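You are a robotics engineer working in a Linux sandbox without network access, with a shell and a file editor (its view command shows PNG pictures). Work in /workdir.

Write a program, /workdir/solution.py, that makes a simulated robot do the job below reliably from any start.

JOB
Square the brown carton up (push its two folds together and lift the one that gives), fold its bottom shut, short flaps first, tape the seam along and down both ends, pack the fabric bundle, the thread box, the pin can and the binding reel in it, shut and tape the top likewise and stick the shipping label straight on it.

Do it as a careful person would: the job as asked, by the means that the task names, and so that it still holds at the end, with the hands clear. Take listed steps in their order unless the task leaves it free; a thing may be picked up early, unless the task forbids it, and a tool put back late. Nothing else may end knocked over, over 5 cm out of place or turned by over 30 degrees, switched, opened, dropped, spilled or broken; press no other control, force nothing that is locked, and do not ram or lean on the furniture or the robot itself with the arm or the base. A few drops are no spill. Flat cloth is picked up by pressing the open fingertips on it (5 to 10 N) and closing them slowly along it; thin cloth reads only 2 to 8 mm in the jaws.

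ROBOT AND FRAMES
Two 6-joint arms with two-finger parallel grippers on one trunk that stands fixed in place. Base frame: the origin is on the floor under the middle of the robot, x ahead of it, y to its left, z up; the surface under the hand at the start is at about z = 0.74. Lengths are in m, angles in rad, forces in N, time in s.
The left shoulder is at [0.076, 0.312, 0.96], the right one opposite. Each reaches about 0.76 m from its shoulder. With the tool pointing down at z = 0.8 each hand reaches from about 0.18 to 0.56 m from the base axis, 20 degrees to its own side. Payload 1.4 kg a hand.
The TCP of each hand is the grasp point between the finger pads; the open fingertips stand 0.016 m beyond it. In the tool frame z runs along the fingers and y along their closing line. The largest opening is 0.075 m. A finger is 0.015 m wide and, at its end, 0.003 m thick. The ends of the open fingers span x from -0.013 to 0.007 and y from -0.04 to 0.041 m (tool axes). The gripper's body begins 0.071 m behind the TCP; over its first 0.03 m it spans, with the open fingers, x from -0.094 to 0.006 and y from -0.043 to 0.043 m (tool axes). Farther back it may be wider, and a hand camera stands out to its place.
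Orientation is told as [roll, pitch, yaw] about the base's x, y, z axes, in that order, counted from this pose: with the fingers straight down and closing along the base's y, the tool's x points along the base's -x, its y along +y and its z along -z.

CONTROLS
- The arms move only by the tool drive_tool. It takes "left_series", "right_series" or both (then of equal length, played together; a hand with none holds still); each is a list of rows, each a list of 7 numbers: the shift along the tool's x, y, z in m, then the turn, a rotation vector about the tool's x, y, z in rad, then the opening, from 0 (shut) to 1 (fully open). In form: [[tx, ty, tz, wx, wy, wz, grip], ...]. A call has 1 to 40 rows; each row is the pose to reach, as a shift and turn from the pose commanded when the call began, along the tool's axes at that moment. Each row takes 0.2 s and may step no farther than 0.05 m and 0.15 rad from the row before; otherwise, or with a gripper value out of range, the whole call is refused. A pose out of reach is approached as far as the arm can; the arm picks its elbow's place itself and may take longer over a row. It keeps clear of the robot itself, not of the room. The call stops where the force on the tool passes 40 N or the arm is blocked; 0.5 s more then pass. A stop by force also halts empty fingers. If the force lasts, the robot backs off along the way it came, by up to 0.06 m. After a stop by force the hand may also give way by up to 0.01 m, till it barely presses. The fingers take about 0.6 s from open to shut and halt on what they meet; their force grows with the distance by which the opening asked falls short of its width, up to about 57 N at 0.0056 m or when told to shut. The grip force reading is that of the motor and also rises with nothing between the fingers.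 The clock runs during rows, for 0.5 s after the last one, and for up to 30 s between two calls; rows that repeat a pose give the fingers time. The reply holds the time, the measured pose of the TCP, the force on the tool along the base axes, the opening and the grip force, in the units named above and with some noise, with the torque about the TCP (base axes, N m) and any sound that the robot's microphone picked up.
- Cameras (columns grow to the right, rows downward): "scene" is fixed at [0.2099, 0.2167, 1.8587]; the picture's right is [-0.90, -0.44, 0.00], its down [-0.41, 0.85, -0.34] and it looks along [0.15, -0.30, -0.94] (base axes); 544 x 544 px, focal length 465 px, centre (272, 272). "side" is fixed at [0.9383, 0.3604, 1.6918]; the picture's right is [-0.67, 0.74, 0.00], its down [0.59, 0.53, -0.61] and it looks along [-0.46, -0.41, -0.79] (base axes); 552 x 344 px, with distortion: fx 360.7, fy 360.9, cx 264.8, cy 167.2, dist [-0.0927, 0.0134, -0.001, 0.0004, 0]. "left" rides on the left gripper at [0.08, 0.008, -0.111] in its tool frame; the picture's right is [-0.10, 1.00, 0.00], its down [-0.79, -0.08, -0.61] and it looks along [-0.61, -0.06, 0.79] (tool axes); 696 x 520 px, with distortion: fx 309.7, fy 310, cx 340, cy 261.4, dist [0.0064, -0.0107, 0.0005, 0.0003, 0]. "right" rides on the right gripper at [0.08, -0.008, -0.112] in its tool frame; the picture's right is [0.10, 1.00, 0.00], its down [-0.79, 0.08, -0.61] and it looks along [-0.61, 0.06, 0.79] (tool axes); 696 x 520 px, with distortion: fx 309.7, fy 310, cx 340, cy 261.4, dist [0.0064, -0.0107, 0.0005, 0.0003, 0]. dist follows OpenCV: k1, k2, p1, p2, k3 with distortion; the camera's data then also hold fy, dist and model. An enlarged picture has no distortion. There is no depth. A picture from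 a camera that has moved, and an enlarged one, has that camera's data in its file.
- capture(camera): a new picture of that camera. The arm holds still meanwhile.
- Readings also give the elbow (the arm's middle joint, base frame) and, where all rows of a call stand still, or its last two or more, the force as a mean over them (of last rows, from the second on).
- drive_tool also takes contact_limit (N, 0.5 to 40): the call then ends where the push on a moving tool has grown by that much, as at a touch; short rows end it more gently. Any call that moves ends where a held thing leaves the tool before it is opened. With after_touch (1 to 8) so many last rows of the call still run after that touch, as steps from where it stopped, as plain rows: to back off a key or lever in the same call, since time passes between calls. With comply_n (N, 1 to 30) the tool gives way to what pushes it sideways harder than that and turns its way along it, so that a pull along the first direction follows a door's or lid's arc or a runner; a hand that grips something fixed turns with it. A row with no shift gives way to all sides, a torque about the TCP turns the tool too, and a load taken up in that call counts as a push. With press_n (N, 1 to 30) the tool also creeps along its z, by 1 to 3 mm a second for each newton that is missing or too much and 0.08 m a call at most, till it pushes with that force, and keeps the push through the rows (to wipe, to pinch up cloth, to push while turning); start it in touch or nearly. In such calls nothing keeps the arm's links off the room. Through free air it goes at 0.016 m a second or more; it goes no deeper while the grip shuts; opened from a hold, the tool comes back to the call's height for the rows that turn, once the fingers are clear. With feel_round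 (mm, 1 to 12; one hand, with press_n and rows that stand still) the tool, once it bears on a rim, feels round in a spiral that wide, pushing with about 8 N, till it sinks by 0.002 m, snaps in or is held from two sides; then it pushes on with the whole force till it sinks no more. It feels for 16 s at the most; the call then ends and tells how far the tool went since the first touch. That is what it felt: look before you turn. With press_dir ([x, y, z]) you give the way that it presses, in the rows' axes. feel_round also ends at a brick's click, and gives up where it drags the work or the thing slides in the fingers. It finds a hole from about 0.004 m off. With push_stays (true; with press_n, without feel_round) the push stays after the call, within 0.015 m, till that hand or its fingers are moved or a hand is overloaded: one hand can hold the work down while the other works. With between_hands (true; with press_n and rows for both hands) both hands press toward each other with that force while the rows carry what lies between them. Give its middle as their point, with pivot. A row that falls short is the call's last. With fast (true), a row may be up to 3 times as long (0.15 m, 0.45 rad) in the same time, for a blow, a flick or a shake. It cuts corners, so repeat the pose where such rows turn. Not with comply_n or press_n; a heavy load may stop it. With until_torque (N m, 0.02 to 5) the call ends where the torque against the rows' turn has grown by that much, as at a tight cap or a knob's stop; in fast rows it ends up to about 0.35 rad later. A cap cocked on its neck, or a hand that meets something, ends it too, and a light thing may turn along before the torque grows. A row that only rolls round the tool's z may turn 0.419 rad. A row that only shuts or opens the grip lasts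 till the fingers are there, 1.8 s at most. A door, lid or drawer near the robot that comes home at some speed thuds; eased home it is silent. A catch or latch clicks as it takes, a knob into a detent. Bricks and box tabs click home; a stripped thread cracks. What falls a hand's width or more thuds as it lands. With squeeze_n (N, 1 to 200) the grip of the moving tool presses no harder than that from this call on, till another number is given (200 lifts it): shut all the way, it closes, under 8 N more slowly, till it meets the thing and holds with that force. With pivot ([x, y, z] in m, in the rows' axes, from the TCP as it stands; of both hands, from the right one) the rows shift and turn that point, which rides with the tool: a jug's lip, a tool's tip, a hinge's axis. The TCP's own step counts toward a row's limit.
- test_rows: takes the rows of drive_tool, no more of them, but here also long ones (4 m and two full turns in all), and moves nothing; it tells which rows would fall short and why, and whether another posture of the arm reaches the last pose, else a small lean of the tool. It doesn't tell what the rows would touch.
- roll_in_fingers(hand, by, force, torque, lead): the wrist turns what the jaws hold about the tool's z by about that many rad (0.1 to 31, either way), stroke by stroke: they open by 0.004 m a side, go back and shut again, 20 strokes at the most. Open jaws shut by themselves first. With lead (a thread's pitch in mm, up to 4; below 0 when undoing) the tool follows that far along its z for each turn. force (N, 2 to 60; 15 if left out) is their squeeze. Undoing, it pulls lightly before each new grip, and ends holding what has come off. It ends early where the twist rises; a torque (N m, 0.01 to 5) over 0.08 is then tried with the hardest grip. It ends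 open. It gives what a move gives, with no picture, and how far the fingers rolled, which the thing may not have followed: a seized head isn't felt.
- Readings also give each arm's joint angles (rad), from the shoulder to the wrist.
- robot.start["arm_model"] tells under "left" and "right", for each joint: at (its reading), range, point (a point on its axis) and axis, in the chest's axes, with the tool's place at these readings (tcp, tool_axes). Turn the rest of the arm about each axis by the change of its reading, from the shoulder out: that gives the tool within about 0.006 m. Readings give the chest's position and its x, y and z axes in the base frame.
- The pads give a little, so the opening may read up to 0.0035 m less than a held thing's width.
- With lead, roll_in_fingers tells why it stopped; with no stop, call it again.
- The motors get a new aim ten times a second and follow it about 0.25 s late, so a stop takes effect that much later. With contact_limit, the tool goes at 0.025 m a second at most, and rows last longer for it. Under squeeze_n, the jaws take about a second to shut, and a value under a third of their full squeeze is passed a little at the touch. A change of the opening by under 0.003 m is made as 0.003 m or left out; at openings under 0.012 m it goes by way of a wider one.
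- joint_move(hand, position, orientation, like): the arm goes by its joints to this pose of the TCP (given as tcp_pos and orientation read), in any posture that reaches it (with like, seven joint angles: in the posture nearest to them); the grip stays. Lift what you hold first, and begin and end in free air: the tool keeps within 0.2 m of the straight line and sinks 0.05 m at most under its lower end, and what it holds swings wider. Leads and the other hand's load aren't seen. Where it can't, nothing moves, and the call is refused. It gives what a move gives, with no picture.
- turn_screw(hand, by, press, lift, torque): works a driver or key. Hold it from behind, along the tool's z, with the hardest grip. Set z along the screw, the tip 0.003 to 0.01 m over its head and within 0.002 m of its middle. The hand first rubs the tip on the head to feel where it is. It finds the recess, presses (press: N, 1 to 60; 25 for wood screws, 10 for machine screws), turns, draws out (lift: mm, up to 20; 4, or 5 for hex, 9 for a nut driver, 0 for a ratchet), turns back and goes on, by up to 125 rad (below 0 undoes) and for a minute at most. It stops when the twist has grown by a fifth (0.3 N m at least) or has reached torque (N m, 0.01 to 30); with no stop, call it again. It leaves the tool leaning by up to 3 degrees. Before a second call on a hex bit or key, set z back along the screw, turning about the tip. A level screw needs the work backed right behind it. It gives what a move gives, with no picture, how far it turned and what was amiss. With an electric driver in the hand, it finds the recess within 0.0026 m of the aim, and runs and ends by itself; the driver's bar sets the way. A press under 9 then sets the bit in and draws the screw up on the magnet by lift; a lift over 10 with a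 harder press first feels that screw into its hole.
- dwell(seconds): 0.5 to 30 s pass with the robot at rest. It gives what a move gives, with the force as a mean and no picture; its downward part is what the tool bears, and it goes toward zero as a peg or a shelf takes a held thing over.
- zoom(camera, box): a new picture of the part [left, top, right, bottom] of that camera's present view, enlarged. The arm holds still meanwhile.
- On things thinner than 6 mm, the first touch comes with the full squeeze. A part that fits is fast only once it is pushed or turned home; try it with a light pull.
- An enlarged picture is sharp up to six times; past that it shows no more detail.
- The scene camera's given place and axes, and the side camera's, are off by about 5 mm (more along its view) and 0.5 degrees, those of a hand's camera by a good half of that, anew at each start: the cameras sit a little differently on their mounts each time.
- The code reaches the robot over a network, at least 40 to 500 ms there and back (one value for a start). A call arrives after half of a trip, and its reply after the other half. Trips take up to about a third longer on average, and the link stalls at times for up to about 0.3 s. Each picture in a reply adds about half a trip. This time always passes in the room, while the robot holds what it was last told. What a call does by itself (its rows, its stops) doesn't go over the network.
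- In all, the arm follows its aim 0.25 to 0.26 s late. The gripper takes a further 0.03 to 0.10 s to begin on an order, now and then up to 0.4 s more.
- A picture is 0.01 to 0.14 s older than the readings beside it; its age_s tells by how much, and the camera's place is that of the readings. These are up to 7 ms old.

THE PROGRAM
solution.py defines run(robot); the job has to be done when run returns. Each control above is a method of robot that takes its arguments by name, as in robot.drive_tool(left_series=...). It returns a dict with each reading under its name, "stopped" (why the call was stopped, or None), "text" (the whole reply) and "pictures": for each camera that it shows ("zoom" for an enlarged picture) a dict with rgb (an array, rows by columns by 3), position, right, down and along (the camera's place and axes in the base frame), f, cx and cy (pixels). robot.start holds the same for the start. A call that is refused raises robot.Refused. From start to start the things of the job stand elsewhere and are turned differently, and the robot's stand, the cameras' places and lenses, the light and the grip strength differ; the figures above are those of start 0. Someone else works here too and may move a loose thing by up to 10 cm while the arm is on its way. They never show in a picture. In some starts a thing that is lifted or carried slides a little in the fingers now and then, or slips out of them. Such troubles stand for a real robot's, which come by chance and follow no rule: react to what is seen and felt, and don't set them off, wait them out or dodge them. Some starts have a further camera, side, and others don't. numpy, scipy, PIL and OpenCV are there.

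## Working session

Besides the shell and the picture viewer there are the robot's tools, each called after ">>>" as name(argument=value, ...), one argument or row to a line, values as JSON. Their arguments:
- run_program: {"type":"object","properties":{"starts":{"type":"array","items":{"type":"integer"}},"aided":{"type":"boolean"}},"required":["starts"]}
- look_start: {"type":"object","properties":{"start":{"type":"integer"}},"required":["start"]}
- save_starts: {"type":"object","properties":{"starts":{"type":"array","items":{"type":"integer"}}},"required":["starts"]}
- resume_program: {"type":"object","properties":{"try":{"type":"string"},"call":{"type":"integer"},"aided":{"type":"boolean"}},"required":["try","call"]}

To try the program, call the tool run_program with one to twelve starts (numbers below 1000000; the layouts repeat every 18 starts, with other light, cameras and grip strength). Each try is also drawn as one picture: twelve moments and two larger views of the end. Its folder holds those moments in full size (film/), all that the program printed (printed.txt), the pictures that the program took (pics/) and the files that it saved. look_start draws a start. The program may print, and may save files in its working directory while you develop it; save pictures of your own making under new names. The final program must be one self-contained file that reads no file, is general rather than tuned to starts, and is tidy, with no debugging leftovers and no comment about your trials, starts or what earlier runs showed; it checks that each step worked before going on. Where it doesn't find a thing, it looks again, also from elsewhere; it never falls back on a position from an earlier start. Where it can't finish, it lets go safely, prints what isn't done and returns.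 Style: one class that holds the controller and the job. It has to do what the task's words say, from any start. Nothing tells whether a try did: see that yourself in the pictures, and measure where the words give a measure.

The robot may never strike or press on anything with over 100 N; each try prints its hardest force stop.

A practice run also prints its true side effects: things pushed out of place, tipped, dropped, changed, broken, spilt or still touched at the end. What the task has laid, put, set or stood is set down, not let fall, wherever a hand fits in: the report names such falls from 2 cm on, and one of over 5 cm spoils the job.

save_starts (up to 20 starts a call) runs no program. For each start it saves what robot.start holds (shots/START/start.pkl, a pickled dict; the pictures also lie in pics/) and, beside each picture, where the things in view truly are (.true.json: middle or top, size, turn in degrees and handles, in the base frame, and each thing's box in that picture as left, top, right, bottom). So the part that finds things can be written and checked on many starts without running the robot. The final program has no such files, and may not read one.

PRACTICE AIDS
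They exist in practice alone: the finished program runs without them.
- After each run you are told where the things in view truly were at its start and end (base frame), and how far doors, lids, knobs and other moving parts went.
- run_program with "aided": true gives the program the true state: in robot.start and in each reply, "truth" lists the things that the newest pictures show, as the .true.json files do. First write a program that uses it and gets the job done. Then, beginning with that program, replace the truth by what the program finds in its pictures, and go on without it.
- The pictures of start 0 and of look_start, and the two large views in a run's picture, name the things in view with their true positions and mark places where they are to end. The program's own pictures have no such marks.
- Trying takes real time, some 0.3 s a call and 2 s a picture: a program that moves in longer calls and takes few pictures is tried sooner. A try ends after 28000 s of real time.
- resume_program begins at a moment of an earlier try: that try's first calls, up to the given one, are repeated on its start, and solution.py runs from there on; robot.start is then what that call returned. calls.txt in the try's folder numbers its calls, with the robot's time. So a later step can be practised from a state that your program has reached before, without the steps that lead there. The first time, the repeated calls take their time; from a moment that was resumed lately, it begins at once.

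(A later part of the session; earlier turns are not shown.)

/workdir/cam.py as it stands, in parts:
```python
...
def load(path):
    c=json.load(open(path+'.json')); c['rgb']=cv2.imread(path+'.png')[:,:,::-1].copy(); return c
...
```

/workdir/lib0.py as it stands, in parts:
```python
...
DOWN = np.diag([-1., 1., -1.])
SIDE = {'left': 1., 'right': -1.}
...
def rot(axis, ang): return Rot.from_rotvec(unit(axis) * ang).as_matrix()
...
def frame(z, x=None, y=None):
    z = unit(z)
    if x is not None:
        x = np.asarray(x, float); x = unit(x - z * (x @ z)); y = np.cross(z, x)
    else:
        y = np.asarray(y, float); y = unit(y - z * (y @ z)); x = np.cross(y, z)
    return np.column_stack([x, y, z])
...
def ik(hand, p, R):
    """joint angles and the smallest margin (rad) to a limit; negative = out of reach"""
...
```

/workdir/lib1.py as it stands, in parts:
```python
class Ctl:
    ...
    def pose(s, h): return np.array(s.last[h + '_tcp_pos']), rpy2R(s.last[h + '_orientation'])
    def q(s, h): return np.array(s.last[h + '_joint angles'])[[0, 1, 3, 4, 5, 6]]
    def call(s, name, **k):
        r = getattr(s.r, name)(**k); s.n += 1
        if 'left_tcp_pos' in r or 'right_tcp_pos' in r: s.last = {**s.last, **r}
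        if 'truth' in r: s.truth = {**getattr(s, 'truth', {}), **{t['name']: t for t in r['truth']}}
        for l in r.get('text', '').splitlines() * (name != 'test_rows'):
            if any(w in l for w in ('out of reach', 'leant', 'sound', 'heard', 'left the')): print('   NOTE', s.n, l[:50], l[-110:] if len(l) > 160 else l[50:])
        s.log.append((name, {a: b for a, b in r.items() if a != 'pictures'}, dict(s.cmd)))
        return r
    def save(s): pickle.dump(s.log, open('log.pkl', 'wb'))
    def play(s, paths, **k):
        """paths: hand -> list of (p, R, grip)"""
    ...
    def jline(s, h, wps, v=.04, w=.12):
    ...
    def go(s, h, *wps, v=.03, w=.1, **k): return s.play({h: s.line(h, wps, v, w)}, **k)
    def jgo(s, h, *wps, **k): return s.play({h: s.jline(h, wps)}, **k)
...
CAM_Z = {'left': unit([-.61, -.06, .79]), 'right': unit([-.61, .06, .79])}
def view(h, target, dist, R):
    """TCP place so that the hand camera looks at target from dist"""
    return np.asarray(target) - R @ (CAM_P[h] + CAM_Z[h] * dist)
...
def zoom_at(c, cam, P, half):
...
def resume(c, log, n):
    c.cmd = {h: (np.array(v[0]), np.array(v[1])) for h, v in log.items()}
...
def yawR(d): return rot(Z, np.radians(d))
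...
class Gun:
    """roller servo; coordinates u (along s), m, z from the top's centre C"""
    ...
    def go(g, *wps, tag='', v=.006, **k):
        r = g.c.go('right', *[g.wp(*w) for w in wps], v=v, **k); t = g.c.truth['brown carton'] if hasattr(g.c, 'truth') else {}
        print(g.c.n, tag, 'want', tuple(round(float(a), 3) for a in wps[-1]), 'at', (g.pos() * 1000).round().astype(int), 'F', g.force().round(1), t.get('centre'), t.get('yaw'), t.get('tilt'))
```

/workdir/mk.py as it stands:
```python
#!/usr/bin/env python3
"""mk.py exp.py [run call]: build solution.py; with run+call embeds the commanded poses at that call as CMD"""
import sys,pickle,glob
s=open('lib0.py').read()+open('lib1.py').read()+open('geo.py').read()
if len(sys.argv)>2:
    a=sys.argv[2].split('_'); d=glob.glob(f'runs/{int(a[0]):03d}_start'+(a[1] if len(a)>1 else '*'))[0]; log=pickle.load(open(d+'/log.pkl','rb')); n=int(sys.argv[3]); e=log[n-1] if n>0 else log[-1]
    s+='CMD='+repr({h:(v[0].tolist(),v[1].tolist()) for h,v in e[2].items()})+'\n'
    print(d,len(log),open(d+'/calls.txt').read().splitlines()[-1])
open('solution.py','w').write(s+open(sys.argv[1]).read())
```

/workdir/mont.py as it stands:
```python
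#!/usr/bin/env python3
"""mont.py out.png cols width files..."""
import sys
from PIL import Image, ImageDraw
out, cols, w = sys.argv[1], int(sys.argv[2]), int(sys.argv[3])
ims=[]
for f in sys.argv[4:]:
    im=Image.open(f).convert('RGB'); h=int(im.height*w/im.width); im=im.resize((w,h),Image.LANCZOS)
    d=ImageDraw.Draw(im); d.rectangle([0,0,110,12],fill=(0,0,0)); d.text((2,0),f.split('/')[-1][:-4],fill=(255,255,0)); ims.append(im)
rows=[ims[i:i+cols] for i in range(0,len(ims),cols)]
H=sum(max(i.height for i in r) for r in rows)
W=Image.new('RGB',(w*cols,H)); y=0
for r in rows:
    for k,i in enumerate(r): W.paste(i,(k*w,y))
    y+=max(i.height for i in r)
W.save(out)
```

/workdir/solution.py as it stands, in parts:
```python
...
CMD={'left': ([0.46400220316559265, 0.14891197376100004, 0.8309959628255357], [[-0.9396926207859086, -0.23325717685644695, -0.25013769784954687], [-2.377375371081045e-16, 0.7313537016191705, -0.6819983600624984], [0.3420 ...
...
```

>>> resume_program(
  try="056_start5",
  call=155,
  aided=true,
)

```text
start 5: the program ran to its end; ended at 368 s after 20 calls; force stops 0; side effects: none; picture: runs/058_start5/film.png
truly, at the start (base frame, m): brown carton middle [0.499, 0.164, 0.742], turned -90.0 degrees; fabric bundle middle [0.415, 0.359, 0.756], turned 75.0 degrees; brown carton inside top [0.462, 0.164, 0.821], turned -90.0 degrees; thread box middle [0.518, 0.42, 0.755], turned -93.0 degrees; pin can middle [0.438, -0.167, 0.753], turned -144.0 degrees; binding reel middle [0.44, -0.312, 0.757], turned 58.0 degrees; shipping label middle [0.635, 0.4, 0.815], turned -76.0 degrees
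truly, at the end (base frame, m): brown carton middle [0.527, 0.008, 0.785], turned -89.0 degrees; fabric bundle middle [0.415, 0.359, 0.756], turned 75.0 degrees; brown carton inside top [0.447, 0.006, 0.748], turned -89.0 degrees; thread box middle [0.518, 0.42, 0.755], turned -93.0 degrees; pin can middle [0.436, -0.169, 0.753], turned -144.0 degrees; binding reel middle [0.436, -0.315, 0.757], turned 59.0 degrees; shipping label middle [0.635, 0.4, 0.815], turned -76.0 degrees; brown carton front top flap middle [0.526, 0.008, 0.869], turned to 0.8 degrees (shut 90.0, open 0.0); brown carton right top flap middle [0.449, -0.098, 0.865], turned to -0.9 degrees (shut 90.0, open 0.0); brown carton back top flap middle [0.368, 0.004, 0.869], turned to 1.1 degrees (shut 90.0, open 0.0); brown carton left top flap middle [0.444, 0.109, 0.865], turned to 0.1 degrees (shut 90.0, open 0.0); brown carton right wall middle [0.449, -0.097, 0.785], turned to 89.8 degrees (shut 90.0, open 0.0); brown carton back wall middle [0.367, 0.004, 0.785], turned to 90.2 degrees (shut 90.0, open 0.0); brown carton left wall middle [0.444, 0.109, 0.785], turned to 89.8 degrees (shut 90.0, open 0.0); brown carton front bottom flap middle [0.487, 0.007, 0.742], turned to 90.2 degrees (shut 90.0, open 0.0); brown carton right bottom flap middle [0.448, -0.058, 0.746], turned to 89.9 degrees (shut 90.0, open 0.0)
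truly, parts that move: brown carton left wall turns from 90 (shut) to 0 (open) degrees: 89.8 at the start, 89.8 to 89.8 on the way, 89.8 at the end; brown carton right wall turns from 90 (shut) to 0 (open) degrees: 89.8 at the start, 89.8 to 89.8 on the way, 89.8 at the end; brown carton right top flap turns from 90 (shut) to 0 (open) degrees: -0.9 at the start, -0.9 to -0.9 on the way, -0.9 at the end; brown carton left top flap turns from 90 (shut) to 0 (open) degrees: -1.1 at the start, -1.1 to 0.1 on the way, 0.1 at the end; brown carton left bottom flap turns from 90 (shut) to 0 (open) degrees: 89.9 at the start, 89.9 to 89.9 on the way, 89.9 at the end; brown carton right bottom flap turns from 90 (shut) to 0 (open) degrees: 89.9 at the start, 89.9 to 89.9 on the way, 89.9 at the end; brown carton front top flap turns from 90 (shut) to 0 (open) degrees: 0.6 at the start, -15.3 to 11 on the way, 0.8 at the end; brown carton front bottom flap turns from 90 (shut) to 0 (open) degrees: 90.2 at the start, 90.2 to 90.2 on the way, 90.2 at the end
sq [0.408, 0.001, 0.863] -89.0 90 [0.434 0.105 0.882] [ 0.436 -0.106  0.883]
up [0.405, 0.001, 0.887] -89.0 98 [0.435 0.105 0.9  ] [ 0.438 -0.105  0.907]
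up [0.399, 0.002, 0.934] -90.0 124 [0.434 0.106 0.935] [ 0.439 -0.105  0.941]
dn [0.462, 0.001, 0.935] -91.0 140 [0.498 0.104 0.923] [ 0.5   -0.106  0.923]
dn [0.492, 0.001, 0.904] -92.0 178 [0.511 0.103 0.87 ] [ 0.514 -0.106  0.868]
off [0.493, 0.0, 0.901] -91.0 180 [0.513 0.148 0.86 ] [ 0.515 -0.147  0.864]
[0.398 0.002 0.901]
12  r [ 0.394 -0.     0.9  ] e [-4 -2 -1] r [-0.5  0.5 -0.2] op 0.0601
12  C [0.493, 0.0, 0.901] -91.0 180 lbf=90 rbf=90 fbf=90 bbf=90 lw=90
13 shut C [0.499, -0.001, 0.902] -92.0 179 lbf=90 rbf=90 ftf=-15 fbf=90 bbf=90 lw=90
13  r [0.398 0.003 0.907] e [0 1 6] r [-0.8 -1.2  0.2] op 0.0028
14 30 C [0.498, 0.002, 0.907] -92.0 164 lbf=90 rbf=90 ftf=-9 fbf=90 bbf=90 lw=90
15 50 C [0.539, 0.002, 0.901] -91.0 149 lbf=90 rbf=90 ftf=-8 fbf=90 bbf=90 lw=90
16 80 C [0.534, 0.009, 0.823] -89.0 104 lbf=90 rbf=90 ftf=2 fbf=90 bbf=90 lw=90
   WARN unreachable right -0.383
   NOTE 17 right hand out of reach, approached as far as the  arm can: row 2 (row 2: the arm can't take that pose from this posture; short by 0.011 m and 0.07 rad)
17 92 C [0.543, 0.008, 0.804] -89.0 97 lbf=90 rbf=90 ftf=4 fbf=90 bbf=90 lw=90
   WARN unreachable right -0.351
18 92 C [0.539, 0.009, 0.786] -89.0 90 lbf=90 rbf=90 ftf=11 fbf=90 bbf=90 lw=90
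18  r [0.517 0.003 0.899] e [-13   3  19] r [ 1.  -8.6 -0.4] op 0.0026
   WARN unreachable right -0.32
19 open C [0.528, 0.009, 0.785] -88.0 90 lbf=90 rbf=90 fbf=90 bbf=90 lw=90
   WARN unreachable right -0.113
20  C [0.527, 0.008, 0.785] -89.0 90 lbf=90 rbf=90 fbf=90 bbf=90 lw=90
```

```bash
cd /workdir
cat > e30.py <<'EOF'
def run(robot):
    c = Ctl(robot); resume(c,CMD,0); c.grip={'left':1,'right':0}; h='right'
    g=Gun(c,[.4855,.005,.906],-59); g.o=np.array([0,.006,0])
    c.jgo('left',([.3,.25,1.03],frame([1,0,-1],x=-X)),([.22,.55,1.03],frame([.3,.5,-1],x=-Y))); c.call('capture',camera='scene')
    g.go((-.005,.017,10,0,-6)); g.go((-.03,.017,25,0,-6)); g.go((-.06,.017,40,0,-6)); g.go((-.092,.017,55,0,-6))
    g.go((-.108,.016,55,0,-3)); g.go((-.12,.005,55,0,0)); g.go((-.121,-.04,55,0,0)); zoom_at(c,'side',g.C-g.s*.1,.1)
    for ga in (45,38,31,24): g.go((-.123,-.04,ga,0,0))
    zoom_at(c,'side',g.C-g.s*.1,.1)
    g.go((-.15,-.04,24,0,0)); g.go((-.17,.02,35,0,0)); zoom_at(c,'side',g.C-g.s*.1,.1)
    c.save()
EOF
python3 mk.py e30.py 48 0 && python3 dry.py 5 48; ls v | head -50; python3 - <<'EOF'
import pickle,numpy as np
for i in range(18):
    s=pickle.load(open(f'/workdir/shots/{i}/start.pkl','rb')); p=s['pictures']
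    print(i,np.round(p['scene']['position'],2),np.round(p['scene']['along'],2),round(p['scene']['f']),p['scene']['rgb'].shape[:2],'dist' in p['scene'],np.round(p['side']['position'],2) if 'side' in p else '-', np.round(s['left_tcp_pos'],2), np.round(s['right_tcp_pos'],2))
EOF
```

```text
runs/048_start5 13 121 244.3 s drive_tool
dry ok
a.png
all0.png
all1.png
all2.png
b.png
m.png
maps.png
0 [0.21 0.22 1.86] [ 0.15 -0.3  -0.94] 465 (544, 544) False [0.94 0.36 1.69] [0.25 0.48 1.  ] [ 0.32 -0.09  0.96]
1 [0.32 0.2  1.82] [ 0.08 -0.07 -0.99] 435 (544, 544) False [-0.16  1.03  1.52] [0.32 0.28 0.96] [ 0.27 -0.01  0.96]
2 [0.4  0.2  1.88] [ 0.14 -0.24 -0.96] 600 (544, 544) False [0.04 0.7  1.96] [0.24 0.49 0.95] [ 0.32 -0.1   0.96]
3 [0.29 0.   1.87] [ 0.12 -0.1  -0.99] 605 (544, 544) False [0.47 0.66 1.56] [0.29 0.42 1.  ] [ 0.29 -0.17  0.98]
4 [0.37 0.24 1.8 ] [ 0.16 -0.2  -0.97] 494 (544, 544) False [0.   1.28 1.88] [0.37 0.21 0.96] [ 0.26 -0.07  0.98]
5 [0.33 0.13 1.91] [ 0.14 -0.12 -0.98] 453 (544, 544) False [ 0.26 -0.73  1.95] [0.25 0.59 0.96] [ 0.3  -0.39  0.96]
6 [ 0.26 -0.05  1.77] [ 0.3   0.07 -0.95] 598 (544, 544) False [0.35 0.53 1.61] [0.29 0.26 0.99] [ 0.27 -0.06  0.96]
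7 [ 0.3  -0.13  1.79] [ 0.17  0.28 -0.95] 577 (544, 544) False [0.08 0.9  1.36] [0.31 0.34 1.02] [0.27 0.01 0.96]
8 [0.39 0.22 1.84] [ 0.14 -0.14 -0.98] 526 (544, 544) False [0.54 0.89 1.43] [0.3  0.31 0.95] [ 0.27 -0.04  0.96]
9 [ 0.26 -0.06  1.9 ] [ 0.19 -0.02 -0.98] 515 (544, 544) False [0.28 0.67 1.73] [0.29 0.57 0.96] [ 0.32 -0.1   0.96]
10 [0.36 0.07 1.89] [ 0.17  0.17 -0.97] 427 (544, 544) False [0.34 0.82 1.65] [0.2  0.62 0.96] [0.27 0.02 0.96]
11 [0.31 0.38 1.77] [ 0.15 -0.21 -0.97] 457 (544, 544) False [0.35 0.89 1.38] [0.31 0.3  0.95] [0.27 0.01 0.98]
12 [ 0.36 -0.18  1.83] [ 0.14  0.17 -0.98] 563 (544, 544) False [0.11 0.69 1.41] [0.31 0.25 1.03] [ 0.31 -0.1   0.96]
13 [0.24 0.23 1.86] [ 0.23 -0.23 -0.95] 643 (544, 544) False [ 0.32 -0.75  1.55] [0.26 0.47 0.95] [ 0.3  -0.14  1.02]
14 [0.41 0.39 1.82] [ 0.09 -0.31 -0.95] 454 (544, 544) False [0.38 0.9  1.4 ] [0.31 0.24 0.99] [ 0.27 -0.07  1.01]
15 [0.18 0.18 1.86] [ 0.12 -0.32 -0.94] 335 (544, 544) False [0.25 0.8  1.94] [0.27 0.44 1.  ] [ 0.34 -0.19  0.96]
16 [ 0.33 -0.06  1.83] [ 0.15 -0.02 -0.99] 584 (544, 544) False [0.42 0.75 1.41] [0.33 0.21 0.95] [ 0.26 -0.07  1.01]
17 [0.25 0.12 1.84] [ 0.15 -0.18 -0.97] 436 (544, 544) False [0.85 0.55 1.58] [0.35 0.27 0.96] [ 0.32 -0.08  0.96]
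```

>>> resume_program(
  try="048_start5",
  call=121,
  aided=true,
)

```text
start 5: the program ran to its end; ended at 281 s after 19 calls; force stops 0; side effects: wr gun is still touched; picture: runs/059_start5/film.png
truly, at the start (base frame, m): brown carton middle [0.499, 0.164, 0.742], turned -90.0 degrees; fabric bundle middle [0.415, 0.359, 0.756], turned 75.0 degrees; brown carton inside top [0.462, 0.164, 0.821], turned -90.0 degrees; thread box middle [0.518, 0.42, 0.755], turned -93.0 degrees; pin can middle [0.438, -0.167, 0.753], turned -144.0 degrees; binding reel middle [0.44, -0.312, 0.757], turned 58.0 degrees; shipping label middle [0.635, 0.4, 0.815], turned -76.0 degrees
truly, at the end (base frame, m): brown carton middle [0.419, -0.037, 0.862], turned -59.0 degrees; fabric bundle middle [0.415, 0.359, 0.756], turned 75.0 degrees; brown carton inside top [0.487, 0.004, 0.9], turned -59.0 degrees; thread box middle [0.518, 0.42, 0.755], turned -93.0 degrees; pin can middle [0.436, -0.169, 0.753], turned -144.0 degrees; binding reel middle [0.436, -0.315, 0.757], turned 59.0 degrees; shipping label middle [0.635, 0.4, 0.815], turned -76.0 degrees; red tape gun middle [0.382, 0.192, 1.065], turned -58.0 degrees; brown carton left bottom flap middle [0.454, 0.059, 0.902], turned to 90.0 degrees (shut 90.0, open 0.0); brown carton left wall middle [0.434, 0.093, 0.862], turned to 89.9 degrees (shut 90.0, open 0.0); brown carton front bottom flap middle [0.453, -0.017, 0.906], turned to 90.3 degrees (shut 90.0, open 0.0); brown carton back bottom flap middle [0.522, 0.025, 0.906], turned to 90.2 degrees (shut 90.0, open 0.0); brown carton left top flap middle [0.433, 0.093, 0.783], turned to -1.2 degrees (shut 90.0, open 0.0); brown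 carton back wall middle [0.555, 0.046, 0.862], turned to 90.1 degrees (shut 90.0, open 0.0); brown carton right bottom flap middle [0.52, -0.05, 0.902], turned to 90.0 degrees (shut 90.0, open 0.0); brown carton front top flap middle [0.42, -0.037, 0.779], turned to 1.6 degrees (shut 90.0, open 0.0)
truly, parts that move: brown carton left bottom flap turns from 90 (shut) to 0 (open) degrees: 90 at the start, 90 to 90 on the way, 90 at the end; brown carton front bottom flap turns from 90 (shut) to 0 (open) degrees: 90.3 at the start, 90.3 to 90.3 on the way, 90.3 at the end; brown carton left wall turns from 90 (shut) to 0 (open) degrees: 89.9 at the start, 89.9 to 89.9 on the way, 89.9 at the end; brown carton back bottom flap turns from 90 (shut) to 0 (open) degrees: 90.2 at the start, 90.2 to 90.2 on the way, 90.2 at the end; brown carton back wall turns from 90 (shut) to 0 (open) degrees: 90.1 at the start, 90.1 to 90.1 on the way, 90.1 at the end; brown carton right bottom flap turns from 90 (shut) to 0 (open) degrees: 90 at the start, 90 to 90 on the way, 90 at the end; brown carton left top flap turns from 90 (shut) to 0 (open) degrees: -1.2 at the start, -1.2 to -1.2 on the way, -1.2 at the end; brown carton right wall turns from 90 (shut) to 0 (open) degrees: 89.9 at the start, 89.9 to 89.9 on the way, 89.9 at the end
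   NOTE 3 heard: rip 
3  want (-0.005, 0.017, 10.0, 0.0, -6.0) at [ 1  0 15] F [-0.2 -5.3] [0.417, -0.036, 0.862] -59.0 90
   NOTE 4 heard: rip 
4  want (-0.03, 0.017, 25.0, 0.0, -6.0) at [-23   2  15] F [-0.2 -5.7] [0.418, -0.036, 0.862] -59.0 90
   NOTE 5 heard: rip 
5  want (-0.06, 0.017, 40.0, 0.0, -6.0) at [-51   0  16] F [-0.6 -5.4] [0.418, -0.036, 0.862] -59.0 90
   NOTE 6 heard: rip, rip 
6  want (-0.092, 0.017, 55.0, 0.0, -6.0) at [-84   2  16] F [-0.6 -5.1] [0.418, -0.036, 0.862] -59.0 90
   NOTE 7 heard: rip 
7  want (-0.108, 0.016, 55.0, 0.0, -3.0) at [-102    4   18] F [-0.2 -2.7] [0.418, -0.036, 0.862] -59.0 90
8  want (-0.12, 0.005, 55.0, 0.0, 0.0) at [-117    4    5] F [0.1 0.4] [0.419, -0.037, 0.862] -59.0 90
9  want (-0.121, -0.04, 55.0, 0.0, 0.0) at [-122    8  -32] F [0.1 0.5] [0.419, -0.037, 0.862] -59.0 90
12  want (-0.123, -0.04, 45.0, 0.0, 0.0) at [-128    9  -44] F [ 0.2 -0.5] [0.419, -0.037, 0.862] -59.0 90
13  want (-0.123, -0.04, 38.0, 0.0, 0.0) at [-128    7  -46] F [-0.  0.] [0.419, -0.037, 0.862] -59.0 90
14  want (-0.123, -0.04, 31.0, 0.0, 0.0) at [-128    7  -44] F [ 0.2 -0.5] [0.419, -0.037, 0.862] -59.0 90
15  want (-0.123, -0.04, 24.0, 0.0, 0.0) at [-124    7  -44] F [ 0.  -0.5] [0.419, -0.037, 0.862] -59.0 90
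17  want (-0.15, -0.04, 24.0, 0.0, 0.0) at [-147    6  -38] F [ 0.1 -0.2] [0.419, -0.037, 0.862] -59.0 90
18  want (-0.17, 0.02, 35.0, 0.0, 0.0) at [-173    7   21] F [0.5 0.1] [0.419, -0.037, 0.862] -59.0 90
```

```bash
cd /workdir && ls runs/059_start5/pics | head -20; python3 mont.py v/m.png 3 520 runs/059_start5/pics/*zoom*.png
```

```text
155_scene.json
155_scene.png
164_side.json
164_side.png
165_zoom.json
165_zoom.png
170_zoom.json
170_zoom.png
174_zoom.json
174_zoom.png
```

View /workdir/v/m.png

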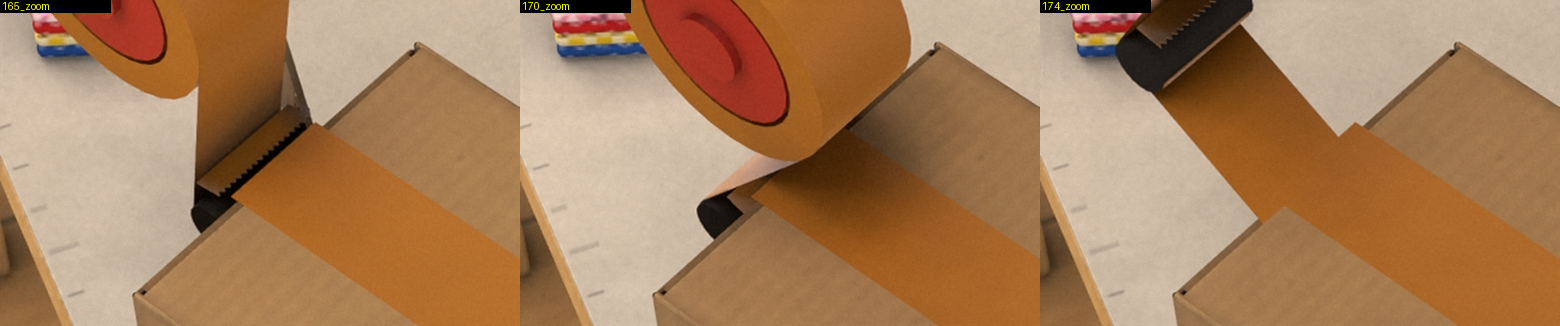

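```bash
cd /workdir
cat maps.py cam.py; python3 -c "
from PIL import Image; print(Image.open('v/maps.png').size)"
```

```text
import json,glob,numpy as np,cv2
from cam import *
def things(s):
    d={}
    for f in glob.glob(f'shots/{s}/pics/*.true.json'):
        for t in json.load(open(f))['things']: d[t['name']]=t
    return d
def ortho(c,z=.75,xr=(.22,.86),yr=(-.66,.66),k=400):
    xs=np.arange(xr[1],xr[0],-1/k); ys=np.arange(yr[1],yr[0],-1/k); YY,XX=np.meshgrid(ys,xs)
    uv=proj(c,np.c_[XX.ravel(),YY.ravel(),np.full(XX.size,z)]).reshape(*XX.shape,2).astype(np.float32)
    return cv2.remap(c['rgb'],uv[...,0],uv[...,1],cv2.INTER_CUBIC)
if __name__=='__main__':
    ims=[]
    for s in range(18):
        im=ortho(load(f'shots/{s}/pics/000_scene'))[:,:,::-1].copy()
        for x in np.arange(.3,.85,.1):
            for y in np.arange(-.6,.61,.1): cv2.circle(im,(int((.66-y)*400),int((.86-x)*400)),2 if abs(y)<.01 or abs(x-.5)<.01 else 1,(255,0,0),-1)
        cv2.putText(im,str(s),(3,22),0,.7,(0,255,255),2); ims.append(im)
    cv2.imwrite('v/maps.png',np.vstack([np.hstack(ims[i:i+3]) for i in range(0,18,3)]))
import numpy as np, json, cv2
from lib0 import *
def load(path):
    c=json.load(open(path+'.json')); c['rgb']=cv2.imread(path+'.png')[:,:,::-1].copy(); return c
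def cR(c): return np.array([c['right'],c['down'],c['along']],float)
def proj(c,P):
    P=np.atleast_2d(P); v=(P-c['position'])@cR(c).T; x=v[:,:2]/v[:,2:]
    if 'dist' in c:
        k1,k2,p1,p2,k3=c['dist']; r2=(x**2).sum(1,keepdims=True); x=x*(1+k1*r2+k2*r2**2)
    return x*[c['f'],c.get('fy',c['f'])]+[c['cx'],c['cy']]
def back(c,uv,z):
    uv=np.atleast_2d(np.array(uv,float)); x=(uv-[c['cx'],c['cy']])/[c['f'],c.get('fy',c['f'])]
    d=np.c_[x,np.ones(len(x))]@cR(c); t=(z-c['position'][2])/d[:,2]
    return c['position']+d*t[:,None]
(1584, 1536)
```

View /workdir/v/maps.png

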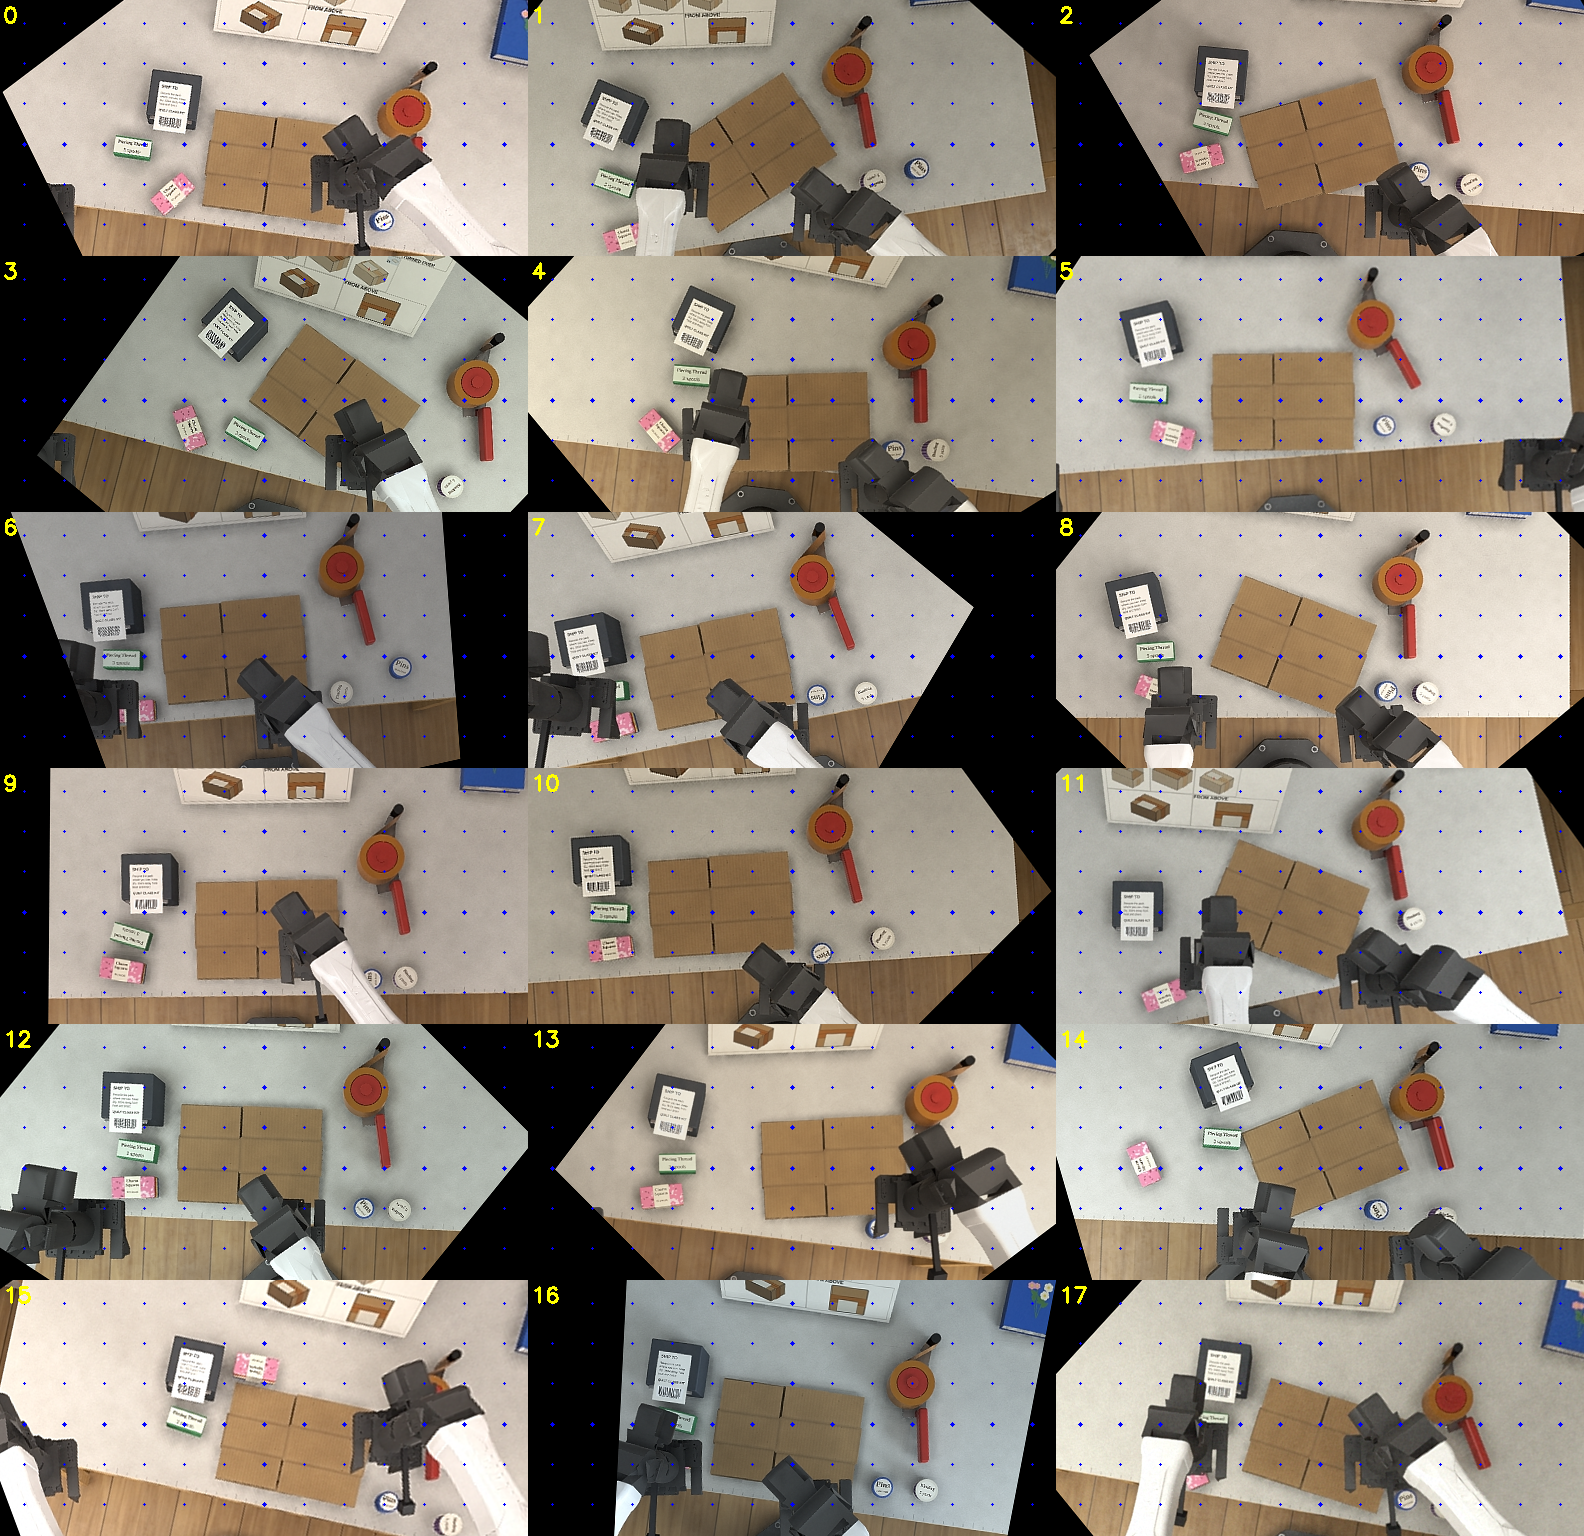

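```bash
cd /workdir && cat e7.py; cat runs/024_start5/printed.txt runs/025_start5/printed.txt | cut -c1-220; cat runs/025_start5/calls.txt | tail -3; cat runs/034_start5/printed.txt runs/035_start5/printed.txt | cut -c1-200; python3 - <<'EOF'
import json
for t in json.load(open('/workdir/shots/5/pics/000_scene.true.json'))['things']: print({k:v for k,v in t.items() if k!='box'}) if 'flap' not in t['name'] or 'front b' in t['name'] else 0
EOF
```

```text
def run(robot):
    c = Ctl(robot); resume(c,CMD,0); c.grip={'left':.5,'right':.02}; c.call('capture',camera='scene')
    hp=piv(c,'lbf'); corner=hp+[-.075,.078,0]
    R=frame([np.cos(.66),-.05,-np.sin(.66)],x=[0,0,-1])
    c.jgo('left',(view('left',corner,.19,R),R,1)); zoom_at(c,'left',corner,.04); zoom_at(c,'left',corner+[0,-.078,-.1],.2)
    R=frame([.35,-.25,-1],x=[-1,.5,0]); p=hp+[-.058,.02,0]
    c.jgo('left',WT('left',p+[-.04,.03,.05],R),WT('left',p+[0,0,.03],R))
    for f in (0,2,4,6,8):
        a=np.radians(now(c,'lbf'))
        if a>.5: break
        c.go('left',WT('left',hp+[-.058*np.cos(a),.02,-.058*np.sin(a)],R,[0,0,-f]),v=.01); print(f,A(c,'lbf','fbf','bbf','lw'),tip(c,'left').round(3),end=''); S(c,'left')
    c.go('left',WT('left',p+[0,0,.03],R)); print(A(c,'lbf'))
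    c.save()
[0.4852 0.274  0.7428] [ 0.4997 -0.1058  0.7394]
f1 h0: a 2.0 tipL [0.4923 0.2604 0.7432] tipR [ 0.4988 -0.1055  0.7393] C [0.497, 0.163, 0.742] 0
f8 h0: a 2.0 tipL [0.4931 0.2578 0.7432] tipR [ 0.4973 -0.1032  0.7397] C [0.496, 0.163, 0.742] 0
f10 h0.03: a 2.0 tipL [0.4889 0.2564 0.7622] tipR [ 0.4972 -0.1024  0.7396] C [0.495, 0.163, 0.754] 3
f15 h0.06: a 2.0 tipL [0.4874 0.2523 0.7913] tipR [ 0.4967 -0.1012  0.7397] C [0.494, 0.162, 0.775] 7
f20 h0.09: a 23.9 tipL [0.4894 0.2403 0.8211] tipR [ 0.4963 -0.0995  0.74  ] C [0.495, 0.157, 0.78] 22
   l p [0.49  0.25  0.836] F [ -0.  -19.5  -3.6]   r p [ 0.495 -0.1    0.756] F [ 0.2 18.5 -7.6]
lw=38.4 [0.491 0.22  0.864]   l p [0.491 0.23  0.878] F [ 0.2 -9.1 -3.8]   r p [ 0.497 -0.105  0.755] F [ 0.5  7.3 -1.8]
lw=58.9 [0.49  0.165 0.916]   l p [0.49  0.177 0.928] F [ 1.4 -7.8 -6.4]   r p [ 0.499 -0.11   0.752] F [-1.   2.7 -2.1]
lw=77.6 [0.494 0.107 0.943]   l p [0.494 0.119 0.955] F [ 0.5 -4.1 -5.4]   r p [ 0.502 -0.113  0.75 ] F [-0.8  1.2 -2.6]
lw=94.1 [0.492 0.05  0.951]   l p [0.491 0.062 0.963] F [ 0.  -1.4 -4.2]   r p [ 0.503 -0.114  0.749] F [-0.9  0.1 -3. ]
lw=108.9 [ 0.491 -0.001  0.945]   l p [0.491 0.012 0.956] F [ 0.9 -1.7 -5.4]   r p [ 0.503 -0.116  0.749] F [-1.1 -0.5 -3.6]
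lw=95.1 [0.499 0.05  0.952]   l p [0.499 0.063 0.964] F [-0.3  0.8 -0.8]   r p [ 0.504 -0.117  0.748] F [-1.1 -1.2 -3.9]
lw=78.6 [0.501 0.106 0.944]   l p [0.501 0.118 0.956] F [-0.1 -0.2 -1.6]   r p [ 0.504 -0.117  0.748] F [-1.1 -1.2 -3.9]
lw=61.7 [0.498 0.158 0.92 ]   l p [0.498 0.17  0.933] F [-0.4 -0.2  0. ]   r p [ 0.504 -0.117  0.748] F [-1.1 -1.2 -3.9]
lw=47.4 [0.496 0.199 0.889]   l p [0.496 0.212 0.902] F [ 0.1 -0.   0.8]   r p [ 0.504 -0.117  0.749] F [-1.1 -1.2 -3.9]
lw=39.5 lw=39.5 lw=39.5 14  C [0.504, 0.161, 0.742] -91.0 0 bbf=-0 bw=140 lbf=0 ltf=0 lw=40 rbf=1 rtf=0 rw=40
20 39.5 s dwell
21 43.2 s dwell
22 47.0 s dwell
[0.407 0.041 0.845]
4  r [0.405 0.038 0.844] e [-2 -3 -1] r [-0.3  0.5 -0.2] op 0.0607
4  C [0.504, 0.161, 0.742] -91.0 0 lw=40
5 shut C [0.497, 0.178, 0.764] -93.0 11 bbf=-8 lw=27
5  r [0.407 0.039 0.848] e [ 0 -2  3] r [ 0.  -0.4 -0.7] op 0.0026
6 30 C [0.475, 0.177, 0.781] -91.0 20 bbf=-6 lw=30
7 50 C [0.462, 0.16, 0.818] -90.0 41 bbf=-5 lw=31
8 80 C [0.422, 0.131, 0.856] -89.0 71 bbf=-2 lw=39
9 82 C [0.434, 0.135, 0.86] -89.0 79 rbf=-4 bbf=7 lw=33
9  r [ 0.491 -0.002  0.98 ] e [11 -2 25] r [ 0.7 -4.7 -0.3] op 0.0026
10 open C [0.431, 0.136, 0.858] -90.0 76 lw=40
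11  C [0.487, 0.137, 0.862] -93.0 90 lw=44
2 92 C [0.346, 0.075, 0.861] -89.0 83 bbf=-3 lw=37
3 93 C [0.359, 0.074, 0.863] -89.0 89 rbf=-2 bbf=4 lw=36
3  r [ 0.448 -0.058  0.975] e [ 8  2 15] r [ 0.9 -3.3  0. ] op 0.0026
4 open C [0.364, 0.074, 0.863] -92.0 89 lw=40
5  C [0.371, 0.074, 0.862] -95.0 90 lw=43
{'left': array([0.432, 0.115, 0.942]), 'right': array([ 0.41 , -0.09 ,  0.942])}
7  C [0.371, 0.074, 0.862] -95.0 90 lw=43
8 shut C [0.373, 0.079, 0.863] -92.0 90 rbf=-4 lw=41
9 90 C [0.351, 0.007, 0.863] -87.0 88 rbf=3 lw=88
9  l [0.427 0.108 0.95 ] e [-3  8 -1] r [ 1.7  0.4 -0.8] op 0.0026
9  r [ 0.425 -0.107  0.951] e [-5 -7 -1] r [-1.4  1.4 -0.8] op 0.0026
10 120 C [0.36, -0.027, 0.864] -85.0 89 rtf=6 rbf=4 lw=115
10  l [0.421 0.112 0.953] e [-9 12  1] r [ 2.5  1.6 -1.3] op 0.0026
10  r [ 0.428 -0.107  0.951] e [-2 -7 -1] r [-1.5  0.8 -1.4] op 0.0026
11 155 C [0.369, -0.057, 0.866] -76.0 92 lbf=2 rbf=8 fbf=-4 lw=135
11  l [0.393 0.109 0.954] e [-37   9   2] r [ 2.9  7.6 -5.5] op 0.0028
11  r [ 0.43  -0.108  0.95 ] e [ 0 -8 -2] r [-1.7  0.1 -5.5] op 0.0028
12 90 C [0.354, 0.002, 0.861] -88.0 88 rbf=2 lw=90
12  l [0.43  0.106 0.947] e [ 1  6 -5] r [2.1 0.5 0.4] op 0.0026
12  r [ 0.426 -0.108  0.95 ] e [-4 -8 -1] r [-1.3  1.   0.5] op 0.0026
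13 open C [0.353, 0.005, 0.858] -87.0 88 lw=88
14 free C [0.353, 0.005, 0.858] -87.0 88 lw=88
{'name': 'brown carton', 'centre': [0.499, 0.164, 0.742], 'size': [0.203, 0.087, 0.004], 'yaw': -90.0, 'tilt': 0, 'foot_top_z': [0.74, 0.743]}
{'name': 'fabric bundle', 'centre': [0.415, 0.359, 0.756], 'size': [0.104, 0.053, 0.033], 'yaw': 75.0, 'tilt': 0, 'foot_top_z': [0.74, 0.773]}
{'name': 'brown carton inside', 'top': [0.462, 0.164, 0.821], 'size': [0.191, 0.144], 'yaw': -90.0}
{'name': 'thread box', 'centre': [0.518, 0.42, 0.755], 'size': [0.09, 0.046, 0.03], 'yaw': -93.0, 'tilt': 0, 'foot_top_z': [0.74, 0.77]}
{'name': 'pin can', 'centre': [0.438, -0.167, 0.753], 'size': [0.052, 0.052, 0.026], 'yaw': -144.0, 'tilt': 0, 'foot_top_z': [0.74, 0.766]}
{'name': 'binding reel', 'centre': [0.44, -0.312, 0.757], 'size': [0.055, 0.054, 0.034], 'yaw': 58.0, 'tilt': 0, 'foot_top_z': [0.74, 0.774]}
{'name': 'shipping label', 'centre': [0.635, 0.4, 0.815], 'size': [0.076, 0.114, 0.0], 'yaw': -76.0, 'tilt': 0, 'foot_top_z': [0.814, 0.816]}
```

```bash
cd /workdir && cat > e31.py <<'EOF'
def run(robot):
    c = Ctl(robot); rng=np.random.default_rng(1)
    def park(h): return np.array([.174,.545*SIDE[h],1.]),yawR(65*SIDE[h])@DOWN,1
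    c.play({h:c.jline(h,[park(h)]) for h in SIDE}); c.call('capture',camera='scene')
    t=c.truth['brown carton']; C=np.array(t['centre'])+yawR(t['yaw'])@X*.078; out=[]
    for P,half in ((C,.25),(C+[0,.33,0],.26),(C+[.03,-.33,0],.3)):
        r=zoom_at(c,'scene',P,half); out.append(('scene',r['pictures']['zoom'],r.get('truth'),None))
    for h in SIDE:
        n=0
        while n<10:
            az=rng.uniform(-100,20)*SIDE[h]; R=yawR(az)@rot(Y,np.radians(rng.uniform(-35,25)))@DOWN@rot(Z,np.radians(rng.uniform(-110,110)))
            p=view(h,C,rng.uniform(.33,.42),R)
            if ik(h,p,R)[1]<.1 or p[2]<.88 or p[0]<.25 or (R@CAM_Z[h])[2]>-.6: continue
            n+=1; c.jgo(h,(p,R,1)); r=c.call('capture',camera=h); out.append((h,r['pictures'][h],r.get('truth'),(c.q(h),ik(h,p,R)[0],c.pose(h))))
        c.jgo(h,park(h))
    pickle.dump(out,open('cal.pkl','wb'))
EOF
python3 mk.py e31.py
```

```text
(no output)
```

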